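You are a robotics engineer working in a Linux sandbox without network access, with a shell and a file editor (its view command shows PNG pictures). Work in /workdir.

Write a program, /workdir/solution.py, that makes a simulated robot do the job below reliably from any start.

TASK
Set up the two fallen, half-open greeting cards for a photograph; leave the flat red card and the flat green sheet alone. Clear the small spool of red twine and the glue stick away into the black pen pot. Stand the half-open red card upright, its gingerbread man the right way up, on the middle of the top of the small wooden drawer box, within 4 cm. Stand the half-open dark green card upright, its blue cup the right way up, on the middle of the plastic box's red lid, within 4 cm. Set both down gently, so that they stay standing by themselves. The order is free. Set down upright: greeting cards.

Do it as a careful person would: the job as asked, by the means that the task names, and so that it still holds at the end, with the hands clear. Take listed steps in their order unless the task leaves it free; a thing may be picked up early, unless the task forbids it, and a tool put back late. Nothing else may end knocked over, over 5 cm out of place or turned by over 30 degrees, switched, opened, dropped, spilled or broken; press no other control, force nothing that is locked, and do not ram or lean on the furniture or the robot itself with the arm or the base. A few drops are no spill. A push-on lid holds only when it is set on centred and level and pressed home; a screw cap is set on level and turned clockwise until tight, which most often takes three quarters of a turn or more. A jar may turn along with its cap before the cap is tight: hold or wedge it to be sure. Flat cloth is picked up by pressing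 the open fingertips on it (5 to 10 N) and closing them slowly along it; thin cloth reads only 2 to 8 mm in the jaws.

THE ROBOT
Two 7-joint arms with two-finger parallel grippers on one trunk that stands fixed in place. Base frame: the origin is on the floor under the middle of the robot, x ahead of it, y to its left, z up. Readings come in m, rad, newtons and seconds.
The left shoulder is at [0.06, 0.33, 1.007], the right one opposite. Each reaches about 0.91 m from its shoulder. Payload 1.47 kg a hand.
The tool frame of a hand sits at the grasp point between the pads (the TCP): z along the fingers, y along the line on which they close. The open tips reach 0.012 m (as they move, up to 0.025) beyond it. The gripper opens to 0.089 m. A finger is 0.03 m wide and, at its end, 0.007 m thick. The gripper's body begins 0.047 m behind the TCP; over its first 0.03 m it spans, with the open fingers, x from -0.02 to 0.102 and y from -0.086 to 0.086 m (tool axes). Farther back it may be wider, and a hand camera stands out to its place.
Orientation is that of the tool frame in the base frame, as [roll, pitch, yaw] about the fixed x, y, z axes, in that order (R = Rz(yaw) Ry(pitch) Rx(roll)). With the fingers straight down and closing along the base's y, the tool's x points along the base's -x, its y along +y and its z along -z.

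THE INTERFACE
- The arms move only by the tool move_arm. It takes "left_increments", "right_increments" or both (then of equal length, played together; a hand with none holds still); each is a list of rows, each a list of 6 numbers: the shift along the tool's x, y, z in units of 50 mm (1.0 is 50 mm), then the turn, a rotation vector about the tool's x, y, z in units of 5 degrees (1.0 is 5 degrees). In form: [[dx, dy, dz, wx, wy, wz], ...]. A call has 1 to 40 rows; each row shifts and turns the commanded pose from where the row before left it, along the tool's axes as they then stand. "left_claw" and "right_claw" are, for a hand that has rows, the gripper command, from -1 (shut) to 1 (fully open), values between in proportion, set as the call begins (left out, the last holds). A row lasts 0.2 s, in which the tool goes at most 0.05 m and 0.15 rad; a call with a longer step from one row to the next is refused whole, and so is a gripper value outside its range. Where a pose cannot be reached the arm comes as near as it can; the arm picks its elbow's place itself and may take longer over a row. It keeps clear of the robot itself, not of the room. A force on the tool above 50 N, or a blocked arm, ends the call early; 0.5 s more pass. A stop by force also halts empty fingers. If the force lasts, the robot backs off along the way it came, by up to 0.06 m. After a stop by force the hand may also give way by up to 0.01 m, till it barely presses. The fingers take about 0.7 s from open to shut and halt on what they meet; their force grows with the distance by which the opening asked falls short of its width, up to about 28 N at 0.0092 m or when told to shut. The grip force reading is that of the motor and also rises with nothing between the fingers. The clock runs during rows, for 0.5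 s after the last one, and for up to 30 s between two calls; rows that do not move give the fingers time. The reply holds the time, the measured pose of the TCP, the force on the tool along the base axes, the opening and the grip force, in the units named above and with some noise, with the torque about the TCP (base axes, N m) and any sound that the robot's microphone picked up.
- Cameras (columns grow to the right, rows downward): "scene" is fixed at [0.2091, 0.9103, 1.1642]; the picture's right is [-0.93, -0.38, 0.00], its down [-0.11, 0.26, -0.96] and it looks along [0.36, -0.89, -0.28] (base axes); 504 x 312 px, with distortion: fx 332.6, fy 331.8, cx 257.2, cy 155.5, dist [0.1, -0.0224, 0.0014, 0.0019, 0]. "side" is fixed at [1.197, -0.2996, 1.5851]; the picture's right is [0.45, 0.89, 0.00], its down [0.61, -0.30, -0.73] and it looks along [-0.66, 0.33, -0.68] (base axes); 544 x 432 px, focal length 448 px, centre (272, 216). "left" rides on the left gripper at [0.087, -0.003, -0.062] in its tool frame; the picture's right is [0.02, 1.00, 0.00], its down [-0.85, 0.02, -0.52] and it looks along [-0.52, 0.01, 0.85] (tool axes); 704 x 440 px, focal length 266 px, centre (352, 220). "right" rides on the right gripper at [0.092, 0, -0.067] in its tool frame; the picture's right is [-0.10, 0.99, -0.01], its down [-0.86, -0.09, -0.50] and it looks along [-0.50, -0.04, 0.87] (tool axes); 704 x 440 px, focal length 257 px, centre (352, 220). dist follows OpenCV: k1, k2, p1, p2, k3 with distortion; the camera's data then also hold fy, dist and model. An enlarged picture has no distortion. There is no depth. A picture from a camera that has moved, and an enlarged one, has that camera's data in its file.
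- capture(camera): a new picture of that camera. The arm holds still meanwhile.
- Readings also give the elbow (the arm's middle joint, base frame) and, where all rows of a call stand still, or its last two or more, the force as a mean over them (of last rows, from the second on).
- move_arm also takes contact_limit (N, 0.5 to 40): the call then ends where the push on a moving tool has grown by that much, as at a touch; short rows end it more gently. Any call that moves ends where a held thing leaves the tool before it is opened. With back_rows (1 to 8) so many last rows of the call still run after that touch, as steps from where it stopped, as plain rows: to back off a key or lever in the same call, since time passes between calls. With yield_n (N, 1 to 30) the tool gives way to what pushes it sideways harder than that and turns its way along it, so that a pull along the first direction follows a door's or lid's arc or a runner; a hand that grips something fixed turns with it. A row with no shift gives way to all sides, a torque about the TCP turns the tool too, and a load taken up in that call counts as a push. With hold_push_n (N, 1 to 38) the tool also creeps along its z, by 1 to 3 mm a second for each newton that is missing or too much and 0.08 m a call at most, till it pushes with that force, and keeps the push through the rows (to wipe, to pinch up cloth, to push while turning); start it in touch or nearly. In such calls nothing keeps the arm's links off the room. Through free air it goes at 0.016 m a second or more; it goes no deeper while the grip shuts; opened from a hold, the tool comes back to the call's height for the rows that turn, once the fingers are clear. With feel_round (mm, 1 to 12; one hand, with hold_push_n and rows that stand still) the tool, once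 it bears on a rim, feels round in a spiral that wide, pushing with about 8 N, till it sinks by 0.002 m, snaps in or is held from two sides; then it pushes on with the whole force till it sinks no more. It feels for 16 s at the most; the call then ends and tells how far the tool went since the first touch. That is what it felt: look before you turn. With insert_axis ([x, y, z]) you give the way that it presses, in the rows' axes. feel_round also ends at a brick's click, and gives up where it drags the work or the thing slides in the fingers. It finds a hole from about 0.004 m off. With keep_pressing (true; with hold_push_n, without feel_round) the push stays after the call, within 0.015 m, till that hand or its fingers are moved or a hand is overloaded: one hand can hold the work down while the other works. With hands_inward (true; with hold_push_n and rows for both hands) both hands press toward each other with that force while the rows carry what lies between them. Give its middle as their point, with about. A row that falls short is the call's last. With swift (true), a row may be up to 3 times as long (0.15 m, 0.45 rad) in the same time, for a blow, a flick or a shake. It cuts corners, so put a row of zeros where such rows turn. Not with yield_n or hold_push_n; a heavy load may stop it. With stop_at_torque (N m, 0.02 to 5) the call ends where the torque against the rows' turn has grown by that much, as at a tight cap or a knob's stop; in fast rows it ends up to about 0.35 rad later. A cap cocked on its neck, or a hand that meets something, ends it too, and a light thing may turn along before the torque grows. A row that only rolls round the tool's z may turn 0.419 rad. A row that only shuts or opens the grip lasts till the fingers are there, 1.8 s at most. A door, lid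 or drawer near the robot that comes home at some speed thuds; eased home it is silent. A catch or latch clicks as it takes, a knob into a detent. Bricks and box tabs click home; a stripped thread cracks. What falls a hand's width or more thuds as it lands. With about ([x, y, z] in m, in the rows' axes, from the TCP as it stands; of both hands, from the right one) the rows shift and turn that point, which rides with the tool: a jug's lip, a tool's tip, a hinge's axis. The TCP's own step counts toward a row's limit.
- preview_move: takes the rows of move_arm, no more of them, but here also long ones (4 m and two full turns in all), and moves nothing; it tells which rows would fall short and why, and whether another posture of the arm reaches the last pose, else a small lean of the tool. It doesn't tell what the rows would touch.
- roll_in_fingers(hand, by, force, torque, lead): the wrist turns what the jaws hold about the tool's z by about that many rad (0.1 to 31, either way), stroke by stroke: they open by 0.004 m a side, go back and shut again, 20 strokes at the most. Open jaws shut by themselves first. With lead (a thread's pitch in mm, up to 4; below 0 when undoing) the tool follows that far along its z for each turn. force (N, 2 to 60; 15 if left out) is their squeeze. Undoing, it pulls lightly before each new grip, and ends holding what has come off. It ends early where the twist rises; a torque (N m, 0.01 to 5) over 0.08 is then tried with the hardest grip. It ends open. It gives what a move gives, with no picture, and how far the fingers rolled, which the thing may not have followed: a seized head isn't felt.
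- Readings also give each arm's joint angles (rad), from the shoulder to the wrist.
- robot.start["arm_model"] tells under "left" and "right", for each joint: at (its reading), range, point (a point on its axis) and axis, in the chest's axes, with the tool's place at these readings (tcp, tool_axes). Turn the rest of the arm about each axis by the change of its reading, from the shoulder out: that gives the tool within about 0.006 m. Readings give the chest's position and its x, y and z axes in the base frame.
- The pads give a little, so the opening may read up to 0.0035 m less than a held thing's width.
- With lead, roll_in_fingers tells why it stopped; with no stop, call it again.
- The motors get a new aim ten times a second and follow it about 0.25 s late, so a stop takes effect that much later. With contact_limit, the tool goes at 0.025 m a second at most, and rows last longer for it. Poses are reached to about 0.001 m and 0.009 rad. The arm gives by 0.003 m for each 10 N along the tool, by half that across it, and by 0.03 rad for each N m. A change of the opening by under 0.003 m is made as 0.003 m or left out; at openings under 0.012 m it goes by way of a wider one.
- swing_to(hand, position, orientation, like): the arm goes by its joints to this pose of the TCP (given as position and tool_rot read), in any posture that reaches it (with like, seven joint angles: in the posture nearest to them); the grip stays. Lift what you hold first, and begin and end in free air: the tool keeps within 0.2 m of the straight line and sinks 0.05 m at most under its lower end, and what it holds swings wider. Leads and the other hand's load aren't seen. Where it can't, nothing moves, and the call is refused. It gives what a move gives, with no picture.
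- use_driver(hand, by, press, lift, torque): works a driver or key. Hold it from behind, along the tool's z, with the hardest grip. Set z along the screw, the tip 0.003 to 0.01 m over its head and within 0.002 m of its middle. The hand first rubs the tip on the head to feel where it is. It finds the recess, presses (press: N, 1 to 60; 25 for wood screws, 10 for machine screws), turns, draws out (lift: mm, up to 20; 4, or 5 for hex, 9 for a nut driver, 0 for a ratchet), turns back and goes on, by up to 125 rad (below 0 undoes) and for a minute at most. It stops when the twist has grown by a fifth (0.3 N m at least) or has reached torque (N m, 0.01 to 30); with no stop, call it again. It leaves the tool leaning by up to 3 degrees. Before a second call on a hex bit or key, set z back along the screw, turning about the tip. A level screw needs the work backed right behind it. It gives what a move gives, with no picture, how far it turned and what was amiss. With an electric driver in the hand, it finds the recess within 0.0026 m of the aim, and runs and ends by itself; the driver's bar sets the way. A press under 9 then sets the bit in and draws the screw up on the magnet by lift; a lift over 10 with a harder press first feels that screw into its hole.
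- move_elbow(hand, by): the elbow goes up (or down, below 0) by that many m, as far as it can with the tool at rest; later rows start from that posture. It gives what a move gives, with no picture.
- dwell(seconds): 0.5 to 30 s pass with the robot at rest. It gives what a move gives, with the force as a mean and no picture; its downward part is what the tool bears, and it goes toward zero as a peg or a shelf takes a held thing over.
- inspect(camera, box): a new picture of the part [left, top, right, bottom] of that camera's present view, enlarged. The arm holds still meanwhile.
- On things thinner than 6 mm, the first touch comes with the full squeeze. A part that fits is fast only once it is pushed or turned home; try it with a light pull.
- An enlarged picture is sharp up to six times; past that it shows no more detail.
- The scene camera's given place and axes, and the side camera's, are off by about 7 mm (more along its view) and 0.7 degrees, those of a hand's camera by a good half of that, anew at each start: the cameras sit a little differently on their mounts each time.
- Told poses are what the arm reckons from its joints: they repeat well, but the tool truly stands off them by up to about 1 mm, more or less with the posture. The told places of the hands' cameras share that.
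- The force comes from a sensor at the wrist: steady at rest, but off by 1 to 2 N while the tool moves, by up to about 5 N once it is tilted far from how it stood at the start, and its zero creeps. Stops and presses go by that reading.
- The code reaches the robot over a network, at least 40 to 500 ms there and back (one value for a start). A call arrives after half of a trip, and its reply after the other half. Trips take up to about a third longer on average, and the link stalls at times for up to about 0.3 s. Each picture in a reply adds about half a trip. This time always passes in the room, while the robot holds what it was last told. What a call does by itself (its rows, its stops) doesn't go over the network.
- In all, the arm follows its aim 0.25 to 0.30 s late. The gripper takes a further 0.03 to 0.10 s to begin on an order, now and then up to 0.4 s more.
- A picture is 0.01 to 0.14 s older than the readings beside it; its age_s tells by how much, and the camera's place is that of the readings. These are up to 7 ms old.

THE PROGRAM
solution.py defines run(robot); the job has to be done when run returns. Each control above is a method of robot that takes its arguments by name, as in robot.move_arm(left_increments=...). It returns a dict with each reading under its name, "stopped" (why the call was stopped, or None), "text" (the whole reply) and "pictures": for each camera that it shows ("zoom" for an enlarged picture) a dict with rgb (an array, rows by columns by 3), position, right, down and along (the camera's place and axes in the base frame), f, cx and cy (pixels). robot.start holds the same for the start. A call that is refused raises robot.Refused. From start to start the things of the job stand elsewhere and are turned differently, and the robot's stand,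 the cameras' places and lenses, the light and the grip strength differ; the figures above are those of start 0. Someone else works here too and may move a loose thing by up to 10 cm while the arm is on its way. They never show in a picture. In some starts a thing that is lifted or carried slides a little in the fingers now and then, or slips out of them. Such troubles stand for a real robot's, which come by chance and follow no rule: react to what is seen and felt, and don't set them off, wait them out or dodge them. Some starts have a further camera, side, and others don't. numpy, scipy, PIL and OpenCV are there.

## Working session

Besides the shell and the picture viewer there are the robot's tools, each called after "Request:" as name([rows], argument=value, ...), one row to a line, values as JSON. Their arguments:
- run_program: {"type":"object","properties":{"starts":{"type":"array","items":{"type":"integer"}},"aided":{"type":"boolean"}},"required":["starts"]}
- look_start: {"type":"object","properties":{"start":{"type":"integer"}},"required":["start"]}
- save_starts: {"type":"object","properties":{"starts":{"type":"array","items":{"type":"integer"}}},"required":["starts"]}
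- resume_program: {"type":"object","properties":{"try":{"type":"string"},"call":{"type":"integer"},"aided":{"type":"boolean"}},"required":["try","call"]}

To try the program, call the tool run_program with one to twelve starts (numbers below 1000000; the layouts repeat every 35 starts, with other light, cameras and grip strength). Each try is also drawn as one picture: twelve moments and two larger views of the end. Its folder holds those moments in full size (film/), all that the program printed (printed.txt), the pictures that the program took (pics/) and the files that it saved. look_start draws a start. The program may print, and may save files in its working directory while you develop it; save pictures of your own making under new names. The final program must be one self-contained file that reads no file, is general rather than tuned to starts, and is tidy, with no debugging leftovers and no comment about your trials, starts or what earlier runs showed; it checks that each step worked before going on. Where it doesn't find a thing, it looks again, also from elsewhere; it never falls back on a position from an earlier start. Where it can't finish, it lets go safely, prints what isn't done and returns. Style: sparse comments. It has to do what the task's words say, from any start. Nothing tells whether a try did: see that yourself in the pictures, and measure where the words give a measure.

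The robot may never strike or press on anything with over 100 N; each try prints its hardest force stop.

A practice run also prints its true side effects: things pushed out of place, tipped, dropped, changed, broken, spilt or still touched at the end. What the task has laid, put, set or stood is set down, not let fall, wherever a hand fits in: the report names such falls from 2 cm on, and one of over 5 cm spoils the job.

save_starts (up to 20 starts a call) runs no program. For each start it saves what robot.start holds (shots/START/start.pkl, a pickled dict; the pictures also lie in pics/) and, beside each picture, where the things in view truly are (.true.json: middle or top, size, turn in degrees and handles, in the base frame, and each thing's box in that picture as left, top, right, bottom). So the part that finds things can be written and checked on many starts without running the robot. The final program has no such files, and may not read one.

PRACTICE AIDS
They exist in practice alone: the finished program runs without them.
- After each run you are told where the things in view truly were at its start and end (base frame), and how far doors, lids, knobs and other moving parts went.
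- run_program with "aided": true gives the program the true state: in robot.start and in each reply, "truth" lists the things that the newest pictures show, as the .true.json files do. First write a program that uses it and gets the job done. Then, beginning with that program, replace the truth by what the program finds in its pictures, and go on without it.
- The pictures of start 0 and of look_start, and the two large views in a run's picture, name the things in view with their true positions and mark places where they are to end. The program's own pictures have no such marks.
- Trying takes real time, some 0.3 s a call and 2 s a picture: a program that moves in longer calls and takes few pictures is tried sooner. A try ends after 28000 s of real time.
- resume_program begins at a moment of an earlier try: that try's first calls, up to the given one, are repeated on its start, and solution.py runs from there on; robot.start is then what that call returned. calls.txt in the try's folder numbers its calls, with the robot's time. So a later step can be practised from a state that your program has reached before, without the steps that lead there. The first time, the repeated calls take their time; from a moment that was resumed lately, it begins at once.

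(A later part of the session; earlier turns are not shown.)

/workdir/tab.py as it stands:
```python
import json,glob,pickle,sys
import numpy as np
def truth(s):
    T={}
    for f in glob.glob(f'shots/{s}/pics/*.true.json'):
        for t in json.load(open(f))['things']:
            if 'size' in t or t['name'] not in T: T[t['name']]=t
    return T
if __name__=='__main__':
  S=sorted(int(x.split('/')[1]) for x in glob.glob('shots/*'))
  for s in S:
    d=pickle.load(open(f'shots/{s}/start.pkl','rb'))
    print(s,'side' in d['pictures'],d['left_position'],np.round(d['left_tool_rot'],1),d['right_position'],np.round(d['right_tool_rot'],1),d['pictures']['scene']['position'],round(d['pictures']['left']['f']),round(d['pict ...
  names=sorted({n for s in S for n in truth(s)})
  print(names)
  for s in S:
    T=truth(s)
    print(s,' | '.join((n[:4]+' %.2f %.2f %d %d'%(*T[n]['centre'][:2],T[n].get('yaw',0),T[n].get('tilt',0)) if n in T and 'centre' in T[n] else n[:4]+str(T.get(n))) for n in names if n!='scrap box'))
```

```bash
cd /workdir && cat t11.py dev.py vw.py t15.py; ls runs; cat runs/016_start0/log.txt | tail -150 | cut -c1-200
```

```text
from dev import *
from tab import truth
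class Fake:
    def __init__(s,st): s.start=st
for s in [int(a) for a in sys.argv[1:]] or range(35):
    st=pickle.load(open(f'shots/{s}/start.pkl','rb')); T=truth(s)
    if not all(NAMES[n] in T for n in SHAPES): print(s,'missing',[n for n in SHAPES if NAMES[n] not in T]); continue
    P=Planner(Fake(st)); P.state=dict(st,**{h+'_joint angles':PARK for h in HANDS})
    P.things={n:true_thing(n,T[NAMES[n]]) for n in SHAPES}; P.desk=T['glue stick']['foot_top_z'][0]
    line=''
    for n in GOALS:
        t0=time.time(); p=P.plan(n)
        if p is None: line+=f' | {n[:3]} NONE'; continue
        load=Thing(n,p.load); o=min(P.places(p.hand,load),key=lambda o:o.cost+0.25*np.linalg.norm(o.hover-p.last))
        cov=P.is_covered(n); old=P.things[n]
        P.things[n]=th=Thing(n,o.tool@load.T); pot=P.things['pen pot']
        line+=' | %s%s %s %.1f %.0fs '%(n[:3],'!'*int(cov),p.hand[0],p.cost,time.time()-t0)
        if 'card' in n: line+='a%d d%d s%d yaw%d'%(np.degrees(np.arcsin(-o.tool[2,2])),np.degrees(gap(p.tool@p.load,old.T)[1]),np.sign(o.tool[2,0]),np.degrees(np.arctan2(th.T[1,0],th.T[0,0])))
        else:
            fall=th.hull[:,2].min()-pot.T[2,3]-POT_FLOOR; foot=place(th.T,np.array([0*Z,2*th.shape.centre])); foot=foot[foot[:,2].argmin()]
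            line+='t%d/%d l%d fall%d %s'%(np.degrees(np.arccos(min(1,-p.tool[2,2]))),np.degrees(np.arccos(min(1,-o.tool[2,2]))),np.degrees(np.arccos(min(1,abs(th.T[2,2])))),fall*1e3,np.round((foot-pot.centre)[:2]*1e3).astype(int))
            P.things[n]=Thing(n,pose((*foot[:2],pot.T[2,3]+POT_FLOOR)))
    print('%2d'%s,line,flush=True)
import pickle,sys,time,glob
import numpy as np,cv2
from mont import mont
src=''.join(open(f).read() for f in sorted(glob.glob('/workdir/src/*.py')))
exec(compile(src,'all.py','exec'),globals()); open('/workdir/all.py','w').write(src)
STARTS=sorted(int(f.split('/')[-1][:-4]) for f in glob.glob('/workdir/data/[0-9]*.pkl'))
def load(s):
    d=pickle.load(open(f'/workdir/data/{s}.pkl','rb')); V=[]
    for v in d['views']:
        p=dict(v,rgb=cv2.imdecode(v['rgb'],1)); w=View(p,v['hand'],v['tool'],v['width']); w.what=v['what']; V.append(w)
    return d,V
NAMES={'lid':'lid','green card':'cocoa thank-you card','red card':'gingerbread greeting card','drawer box':'small drawer box','pen pot':'pen pot','glue stick':'glue stick','spool':'twine spool'}
def true_thing(name,t):
    c=np.array(t['centre']); yaw=np.radians(t['yaw']); foot=t['foot_top_z'][0]
    if 'card' in name:
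        f=heading(yaw); R=turn(yaw*Z)@SHAPES[name].rests[0]
        return Thing(name,pose(np.r_[c[:2],foot]-0.0525*f-0.074*R[:,2],R))
    if name=='lid': foot=t['foot_top_z'][1]-0.068

    return Thing(name,pose((*c[:2],foot),turn(yaw*Z)))
def err(a,b):
    d=(a.centre-b.centre)*1e3; n=a.shape.turns
    w=np.degrees(turn_of(a.T[:3,:3]@b.T[:3,:3].T)); x=a.T[:3,0];y=b.T[:3,0]
    yaw=np.degrees(np.arctan2(x[1],x[0])-np.arctan2(y[1],y[0])); yaw=0 if n==0 else (yaw+180/n)%(360/n)-180/n
    return np.r_[d,yaw]
def draw(v,things,scale=1):
    im=cv2.resize(v.rgb[...,::-1],None,fx=scale,fy=scale,interpolation=cv2.INTER_CUBIC)
    for t in things:
        s=scan(t,v,v.free,0.004)
        if s is None: continue
        for p in (v.project(s[0])+0.5)*scale-0.5: cv2.circle(im,tuple(np.int32(p*16)),20,(255,255,0),-1,cv2.LINE_AA,4)
    return im
np.set_printoptions(suppress=True,linewidth=220)
from dev import *
def views(run):
    d=pickle.load(open(f'/workdir/runs/{run}/views.pkl','rb')); V=[]
    class L:
        def __getitem__(s,i):
            v=d['views'][i]; w=View(dict(v,rgb=cv2.imdecode(v['rgb'],1)),v['hand'],v['tool'],v['width']); w.T=v['T']; w.info=v; return w
        def __len__(s): return len(d['views'])
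    return d,L()
if __name__=='__main__':
    ims=[]
    for a in sys.argv[1:]:
        run,ns=a.split(':'); d,V=views(run)
        for n in map(int,ns.split(',')):
            v=V[n]; th=[Thing(f[0],f[3]) for f in d['fits'] if n in f[1]]
            im=draw(v,th); im[v.free==0]=im[v.free==0]//2+np.uint8([0,40,0]); cv2.putText(im,'%s %d %s'%(run[4:],n,' '.join('%.2f'%f[4] for f in d['fits'] if n in f[1])),(5,25),0,0.8,(0,255,255),2); ims.append(im)
    mont(ims,'v/a.png',3 if len(ims)!=4 else 2,0.75 if len(ims)>4 else 1)
from vw import *
rng=np.random.default_rng(0); R={}
for run in sys.argv[1:]:
    d,V=views(run)
    for name,ns,T0,T1,sc in d['fits']:
        if len(ns)>1: continue
        v=V[ns[0]]; held=name in v.info['held']; th=Thing(name,T1)
        others=[] if held else [Thing(n,T) for n,T in {**v.info['things'],**v.info['held']}.items() if n!=name]
        s=rate(th,[v],[open_pixels(v,th,others)]); R.setdefault((name,held),[]).append((th.parts[0],s))
        if not held:
          for k in range(3):
            f=fit(Thing(name,shifted(T1,rng.uniform(0.02,0.04)*heading(rng.uniform(0,7)))),[v],others,(0.006,0.006,0.0005,0.005,0.005,0.08),reaches=NARROW)
            R.setdefault((name,'off'),[]).append((f.parts[0],f.score))
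for k in sorted(R,key=str):
    a=np.array(R[k]); 
    if k[1]=='off': print(k,'max sup',np.sort(a[:,0])[-5:].round(2),'max score',np.sort(a[:,1])[-5:].round(2))
    else: print(k,' '.join('%.2f/%.2f'%tuple(x) for x in a[np.argsort(a[:,1])][:9]))
003_start0
004_start0
005_start0
006_start0
007_start0
008_start0
009_start0
010_start1
012_start0
012_start1
012_start4
012_start5
013_start12
013_start15
013_start18
013_start21
013_start24
013_start30
013_start33
013_start34
013_start7
013_start9
014_start2
014_start4
015_start2
016_start0
016_start1
016_start2
016_start4
017_start0
018_start0
 350.5   fit red card [76] 0.73 step [0.2, 0.3, -0.2] [-0.1, 0.0, -0.0] err [-4.9, 12.3, -0.7] 0
 350.5 confirm right drawer box
 350.5   fit drawer box [77] 0.09 step [0.1, 0.0, 0.0] [0.0, 0.0, -0.1] err [0.3, -0.3, 0.7] 0
 350.5 confirm TROUBLE the drawer box isn't where it should be
 350.5 carry TROUBLE the drawer box isn't where it should be
 350.5 check_load right
 350.5   fit red card [78] 0.72 step [0.0, -0.1, -0.1] [-0.0, -0.0, 0.0] err [-4.9, 12.2, -0.8] 0
 350.5 locate drawer box
 350.5 locate TROUBLE the right arm can't swing there: it found no way there; nothing moved
 350.5 set_aside right
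 350.5    sw r [469.5, 85.1, 980.2] dq 0.09 w 0.0007 
 355.2    mv r 40  3 [469.1, 83.5, 821.4] F [1.1, 1.8, 1.9] w 0.0007  []
 363.9    mv r 1  3 [469.2, 83.5, 820.5] F [1.3, 1.6, 2.2] w 0.0007 stopped in row 1 (right hand): the force on the tool changed by as much as was asked; the commanded pose now lies on the row's line,
 365.1    mv r 5 -0.45945945945945943  [469.3, 83.5, 820.5] F [1.2, 1.7, 2.0] w 0.0239  []
 367.0    mv r 8   [463.5, 30.6, 849.6] F [1.3, 1.8, 1.9] w 0.0239  []
 369.4    mv r 4   [463.8, 30.9, 919.9] F [1.2, 1.6, 1.9] w 0.0239  []
 370.9 review red card
 370.9    sw r [263.1, -587.9, 1147.3] dq 0.01 w 0.0239 
 373.7    sw l [506.6, 270.2, 1022.9] dq 0.01 w 0.0373 
 375.9    sw l [439.3, 40.4, 1026.8] dq 0.03 w 0.0373 
 378.2   fit red card [79, 80] 0.78 step [-0.0, 0.8, -0.6] [-0.1, 0.5, 0.1] err [-1.3, 3.8, -13.2] 90
 378.2 plan red card
 378.2  -> left 1.5 tilt 60 steeper 0 cpu 0.7
 378.2 take red card
 378.2    sw l [464.3, 45.6, 911.8] dq 0.00 w 0.0373 
 381.9    mv l 5 -0.45945945945945943  [464.5, 45.7, 912.0] F [-0.4, -0.1, -1.7] w 0.0239  []
 383.8 confirm left red card
 383.8   fit red card [81] 0.76 step [0.7, -0.4, 0.0] [0.0, -0.0, -0.0] err [-0.6, 3.4, -13.2] 90
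 383.8    mv l 14  4 [466.5, 45.1, 842.0] F [-0.6, -0.1, -1.4] w 0.0239  []
 387.7 confirm left red card
 387.7   fit red card [82] 0.66 step [-0.0, 0.0, 0.0] [0.0, 0.0, 0.1] err [-0.7, 3.4, -13.2] 90
 387.7    mv l 10  4 [471.2, 85.4, 820.0] F [-0.7, -0.2, -1.5] w 0.0239  []
 390.8 confirm left red card
 390.8   fit red card [83] 0.69 step [0.1, -0.4, 0.0] [0.0, 0.0, -0.1] err [-0.5, 3.1, -13.2] 90
 390.8    mv l 5 -1.0  [471.1, 85.3, 820.3] F [-0.7, 0.5, 0.8] w 0.0007  []
 393.0    mv l 6   [470.8, 85.3, 860.1] F [-0.6, -0.5, -2.2] w 0.0007  []
 395.0    mv l 5   [470.1, 85.2, 979.9] F [-0.9, -0.1, -2.3] w 0.0007  []
 396.7 check_load left
 396.7   fit red card [84] 0.72 step [0.3, -0.6, 0.5] [-0.0, 0.1, 0.4] err [2.1, 3.1, -13.1] 91
 396.7 carry left
 396.7    sw l [575.7, 64.3, 1142.3] dq 0.06 w 0.0007 
 399.7    sw l [754.3, -34.8, 1093.6] dq 0.01 w 0.0007 
 402.0 check_load left
 402.0   fit red card [85] 0.72 step [0.3, 0.2, 0.0] [0.1, -0.1, 0.2] err [7.2, 11.2, -1.1] 0
 402.0 confirm left drawer box
 402.0   fit drawer box [86] 0.00 step [0.0, 0.0, 0.0] [0.0, 0.0, 0.0] err [0.3, -0.3, 0.7] 0
 402.0 confirm TROUBLE the drawer box isn't where it should be
 402.0 carry TROUBLE the drawer box isn't where it should be
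 402.0 check_load left
 402.0   fit red card [87] 0.72 step [-0.4, 0.0, -0.0] [0.0, -0.1, 0.1] err [6.8, 11.2, -2.2] 0
 402.0 locate drawer box
 402.0    sw l [538.6, 500.8, 1288.7] dq 0.08 w 0.0007 
 406.0    sw l [264.5, 587.1, 1147.5] dq 0.01 w 0.0007 
 408.9    sw r [692.9, -163.1, 1076.4] dq 0.02 w 0.0239 
 412.1    sw r [645.1, 35.0, 1092.1] dq 0.03 w 0.0239 
 414.5    sw r [555.7, -69.4, 1007.1] dq 0.08 w 0.0239 
 417.4 search drawer box
 417.4 choose
 417.4    sw r [645.2, -70.0, 1043.4] dq 0.05 w 0.0239 
 420.7    sw r [681.8, -202.3, 979.6] dq 0.05 w 0.0239 
 423.3   fit drawer box [91, 92] 0.47 step [0.6, -0.4, -0.5] [-0.0, 0.1, 0.1] err [0.2, -1.3, 0.9] 0
 423.3  -> dra 0.43 [ 0.8  -0.01  0.83] dra 0.29 [ 0.82 -0.1   0.83] dra 0.28 [0.79 0.06 0.83] taken cpu 0.3
 423.3 carry left
 423.3    sw r [264.5, -586.9, 1147.5] dq 0.00 w 0.0239 
 427.2    sw l [539.5, 499.8, 1289.0] dq 0.12 w 0.0007 
 429.3    sw l [754.6, -35.1, 1095.0] dq 0.01 w 0.0007 
 432.3 check_load left
 432.3   fit red card [93] 0.73 step [1.0, 0.1, -0.1] [-0.2, 0.2, -0.1] err [7.6, 11.6, -2.3] 0
 432.3 confirm left drawer box
 432.3   fit drawer box [94] 0.00 step [0.0, 0.0, 0.0] [0.0, 0.0, 0.0] err [0.2, -1.3, 0.9] 0
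 432.3 stand left
 432.3    mv l 1   [752.9, -37.0, 1092.9] F [0.1, 1.8, -1.4] w 0.0007  []
 434.7    mv l 10  3 [752.5, -36.9, 1047.1] F [-0.1, 1.6, -1.2] w 0.0007  []
 437.4 check_load left
 437.4   fit red card [95] 0.72 step [0.3, -0.1, -0.1] [-0.1, 0.1, -0.1] err [7.5, 11.6, -2.8] 0
 437.4    mv l 1   [752.8, -36.7, 1047.6] F [0.1, 1.7, -1.5] w 0.0007  []
 438.7    mv l 7  3 [752.7, -36.8, 1028.2] F [0.0, 1.5, -1.3] w 0.0007  []
 440.9    mv l 33  1.5 [752.8, -36.6, 1020.9] F [0.3, 1.5, -0.3] w 0.0007 stopped in row 22 (left hand): the force on the tool changed by as much as was asked; the commanded pose now lies on the row's
 445.9    mv l 5 -0.45945945945945943  [752.8, -36.6, 1020.9] F [0.0, 1.4, -1.2] w 0.0239  []
 448.1    mv l 8   [698.2, -47.9, 1043.6] F [-0.1, 1.7, -1.0] w 0.0239  []
 450.4    mv l 4   [698.2, -48.4, 1113.3] F [-0.3, 1.3, -1.3] w 0.0239  []
 452.0 review red card
 452.0    sw l [516.8, 482.7, 1286.2] dq 0.16 w 0.0239 
 454.6    sw l [264.2, 585.4, 1146.2] dq 0.01 w 0.0239 
 456.7    sw r [715.3, -181.5, 1154.9] dq 0.02 w 0.0239 
 458.9    sw r [592.6, -93.2, 1233.9] dq 0.06 w 0.0239 
 461.2    sw r [634.1, 50.1, 1166.7] dq 0.01 w 0.0239 
 463.0   fit red card [96, 97] 0.74 step [1.4, -0.4, 1.9] [-0.1, -0.4, 0.0] err [8.9, 11.2, -0.0] 0
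 463.0 plan green card
 463.0  -> right 0.8 tilt 60 steeper 0 cpu 0.6
 463.0 take green card
 463.0    sw r [551.5, -382.2, 912.6] dq 0.02 w 0.0239 
 466.8    mv r 5 -0.45945945945945943  [551.6, -382.0, 912.3] F [1.4, 2.0, 1.6] w 0.0239  []
 468.5 confirm right green card
 468.5   fit green card [98] 0.71 step [-0.1, -0.4, 0.0] [0.0, -0.0, 0.1] err [-1.5, 3.6, -13.3] 90
 468.5    mv r 15  4 [551.0, -381.8, 842.4] F [1.5, 2.0, 1.9] w 0.0239  []
 472.6 confirm right green card
 472.6   fit green card [99] 0.67 step [-0.0, 0.0, 0.0] [0.0, 0.0, -0.0] err [-1.5, 3.7, -13.3] 90
 472.6    mv r 10  4 [546.0, -341.1, 820.5] F [1.5, 2.0, 1.8] w 0.0239  []
 475.8 confirm right green card
 475.8   fit green card [100] 0.69 step [0.3, -0.4, 0.0] [0.0, 0.0, -0.1] err [-1.2, 3.2, -13.3] 90
 475.8    mv r 5 -1.0  [546.1, -341.4, 820.5] F [1.4, 2.0, 1.7] w 0.0007  []
 478.1    mv r 6   [546.5, -341.4, 860.2] F [1.4, 2.1, 1.4] w 0.0007  []
 480.1    mv r 5   [547.3, -342.0, 980.4] F [1.5, 2.1, 1.3] w 0.0007  []
 481.8 check_load right
 481.8   fit green card [101] 0.69 step [0.9, -0.5, 0.8] [0.3, -0.2, -0.1] err [-1.7, 3.7, -13.9] 90
 481.8 carry right
 481.8    sw r [608.5, -71.3, 1029.2] dq 0.03 w 0.0007 
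 486.3 check_load right
 486.3   fit green card [102] 0.58 step [0.1, 0.0, -0.1] [-0.3, -0.1, -0.1] err [-11.9, 6.6, -0.7] 0
 486.3 confirm right lid
 486.3   fit lid [103] 0.23 step [-0.1, -0.9, -0.0] [-0.0, 0.0, -0.0] err [-0.4, -1.0, -24.5] 0
 486.3 confirm TROUBLE the lid isn't where it should be
 486.3 carry TROUBLE the lid isn't where it should be
 486.3 check_load right
 486.3   fit green card [104] 0.58 step [-0.0, 0.2, -0.1] [-0.2, -0.1, -0.0] err [-11.9, 6.9, -0.8] 0
 486.3 locate lid
 486.3    sw r [264.8, -587.4, 1147.6] dq 0.01 w 0.0007 
 490.7    sw l [578.8, 139.8, 1069.5] dq 0.07 w 0.0239 
 494.0    sw l [394.1, 31.6, 1048.0] dq 0.00 w 0.0239 
 497.0    sw l [471.4, -176.1, 1051.5] dq 0.02 w 0.0239 
 500.4 search lid
 500.4 choose
 500.4    sw l [476.8, -155.1, 1019.2] dq 0.03 w 0.0239 
 503.2    sw l [571.8, 117.4, 1036.1] dq 0.05 w 0.0239 
 505.9   fit lid [108, 109] 0.69 step [0.4, 0.6, -0.3] [0.0, -0.0, -0.0] err [0.1, 0.6, -24.1] 0
 505.9  -> lid 0.47 [ 0.58 -0.02  0.8 ] lid 0.12 [0.54 0.05 0.8 ] lid 0.00 [ 0.68 -0.01  0.8 ] taken cpu 0.4
 505.9 carry right
 505.9    sw l [264.6, 586.6, 1147.0] dq 0.01 w 0.0239 
 509.4    sw r [609.2, -71.8, 1029.1] dq 0.02 w 0.0007 
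 512.9 check_load right
 512.9   fit green card [110] 0.58 step [0.1, -0.2, -0.1] [0.0, -0.0, -0.0] err [-11.6, 6.8, -0.2] 1
 512.9 confirm right lid
 512.9   fit lid [111] 0.20 step [-0.0, -0.6, -0.0] [-0.0, 0.0, -0.0] err [0.1, 0.0, -24.1] 0
 512.9 stand right
 512.9    mv r 1   [608.5, -69.4, 1029.5] F [1.8, 2.4, 1.6] w 0.0007  []
 515.3    mv r 10  3 [608.1, -69.1, 984.3] F [2.0, 2.4, 1.6] w 0.0007  []
 518.1 check_load right
 518.1   fit green card [112] 0.56 step [0.3, -0.4, -0.3] [-0.1, -0.2, -0.0] err [-11.5, 5.9, -1.5] 1
 518.1    mv r 1   [608.2, -69.2, 984.3] F [2.1, 2.3, 1.7] w 0.0007  []
 519.3    mv r 7  3 [608.7, -69.2, 965.7] F [2.1, 2.4, 1.5] w 0.0007  []
 521.4    mv r 33  1.5 [608.7, -69.5, 958.0] F [1.9, 2.3, 2.2] w 0.0007 stopped in row 16 (right hand): the force on the tool changed by as much as was asked; the commanded pose now lies on the row's 
 525.4    mv r 5 -0.45945945945945943  [608.7, -69.5, 958.0] F [1.9, 2.3, 1.7] w 0.0239  []
 527.3    mv r 8   [625.3, -122.5, 979.7] F [2.0, 2.4, 1.6] w 0.0239  []
 529.7    mv r 4   [625.5, -122.4, 1049.8] F [2.0, 2.2, 1.6] w 0.0239  []
 531.2 review green card
 531.2    sw r [567.0, -164.9, 1131.2] dq 0.02 w 0.0239 
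 533.5    sw r [444.3, 10.7, 1135.2] dq 0.01 w 0.0239 
 535.9   fit green card [113, 114] 0.82 step [-0.7, 2.2, 0.5] [0.1, 0.8, 0.6] err [-12.4, 7.8, -0.2] 0
 535.9    sw r [263.9, -586.9, 1147.0] dq 0.01 w 0.0239 
```

View /workdir/start0/pics/000_side.png

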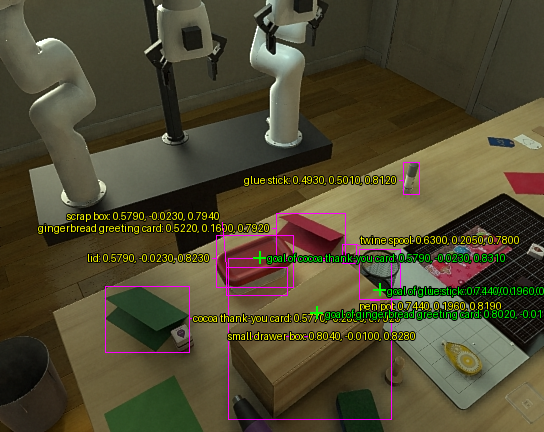

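```bash
cd /workdir && python vw.py 016_start0:96,97,113,114,77,103 && ls runs/016_start0 runs/016_start0/film
```

```text
runs/016_start0:
calls.txt
film
film.png
log.txt
pics
printed.txt
solution.py
views.pkl

runs/016_start0/film:
00_0s.png
01_26s.png
02_58s.png
03_85s.png
04_111s.png
05_145s.png
06_182s.png
07_228s.png
08_293s.png
09_364s.png
10_452s.png
11_539s.png
```

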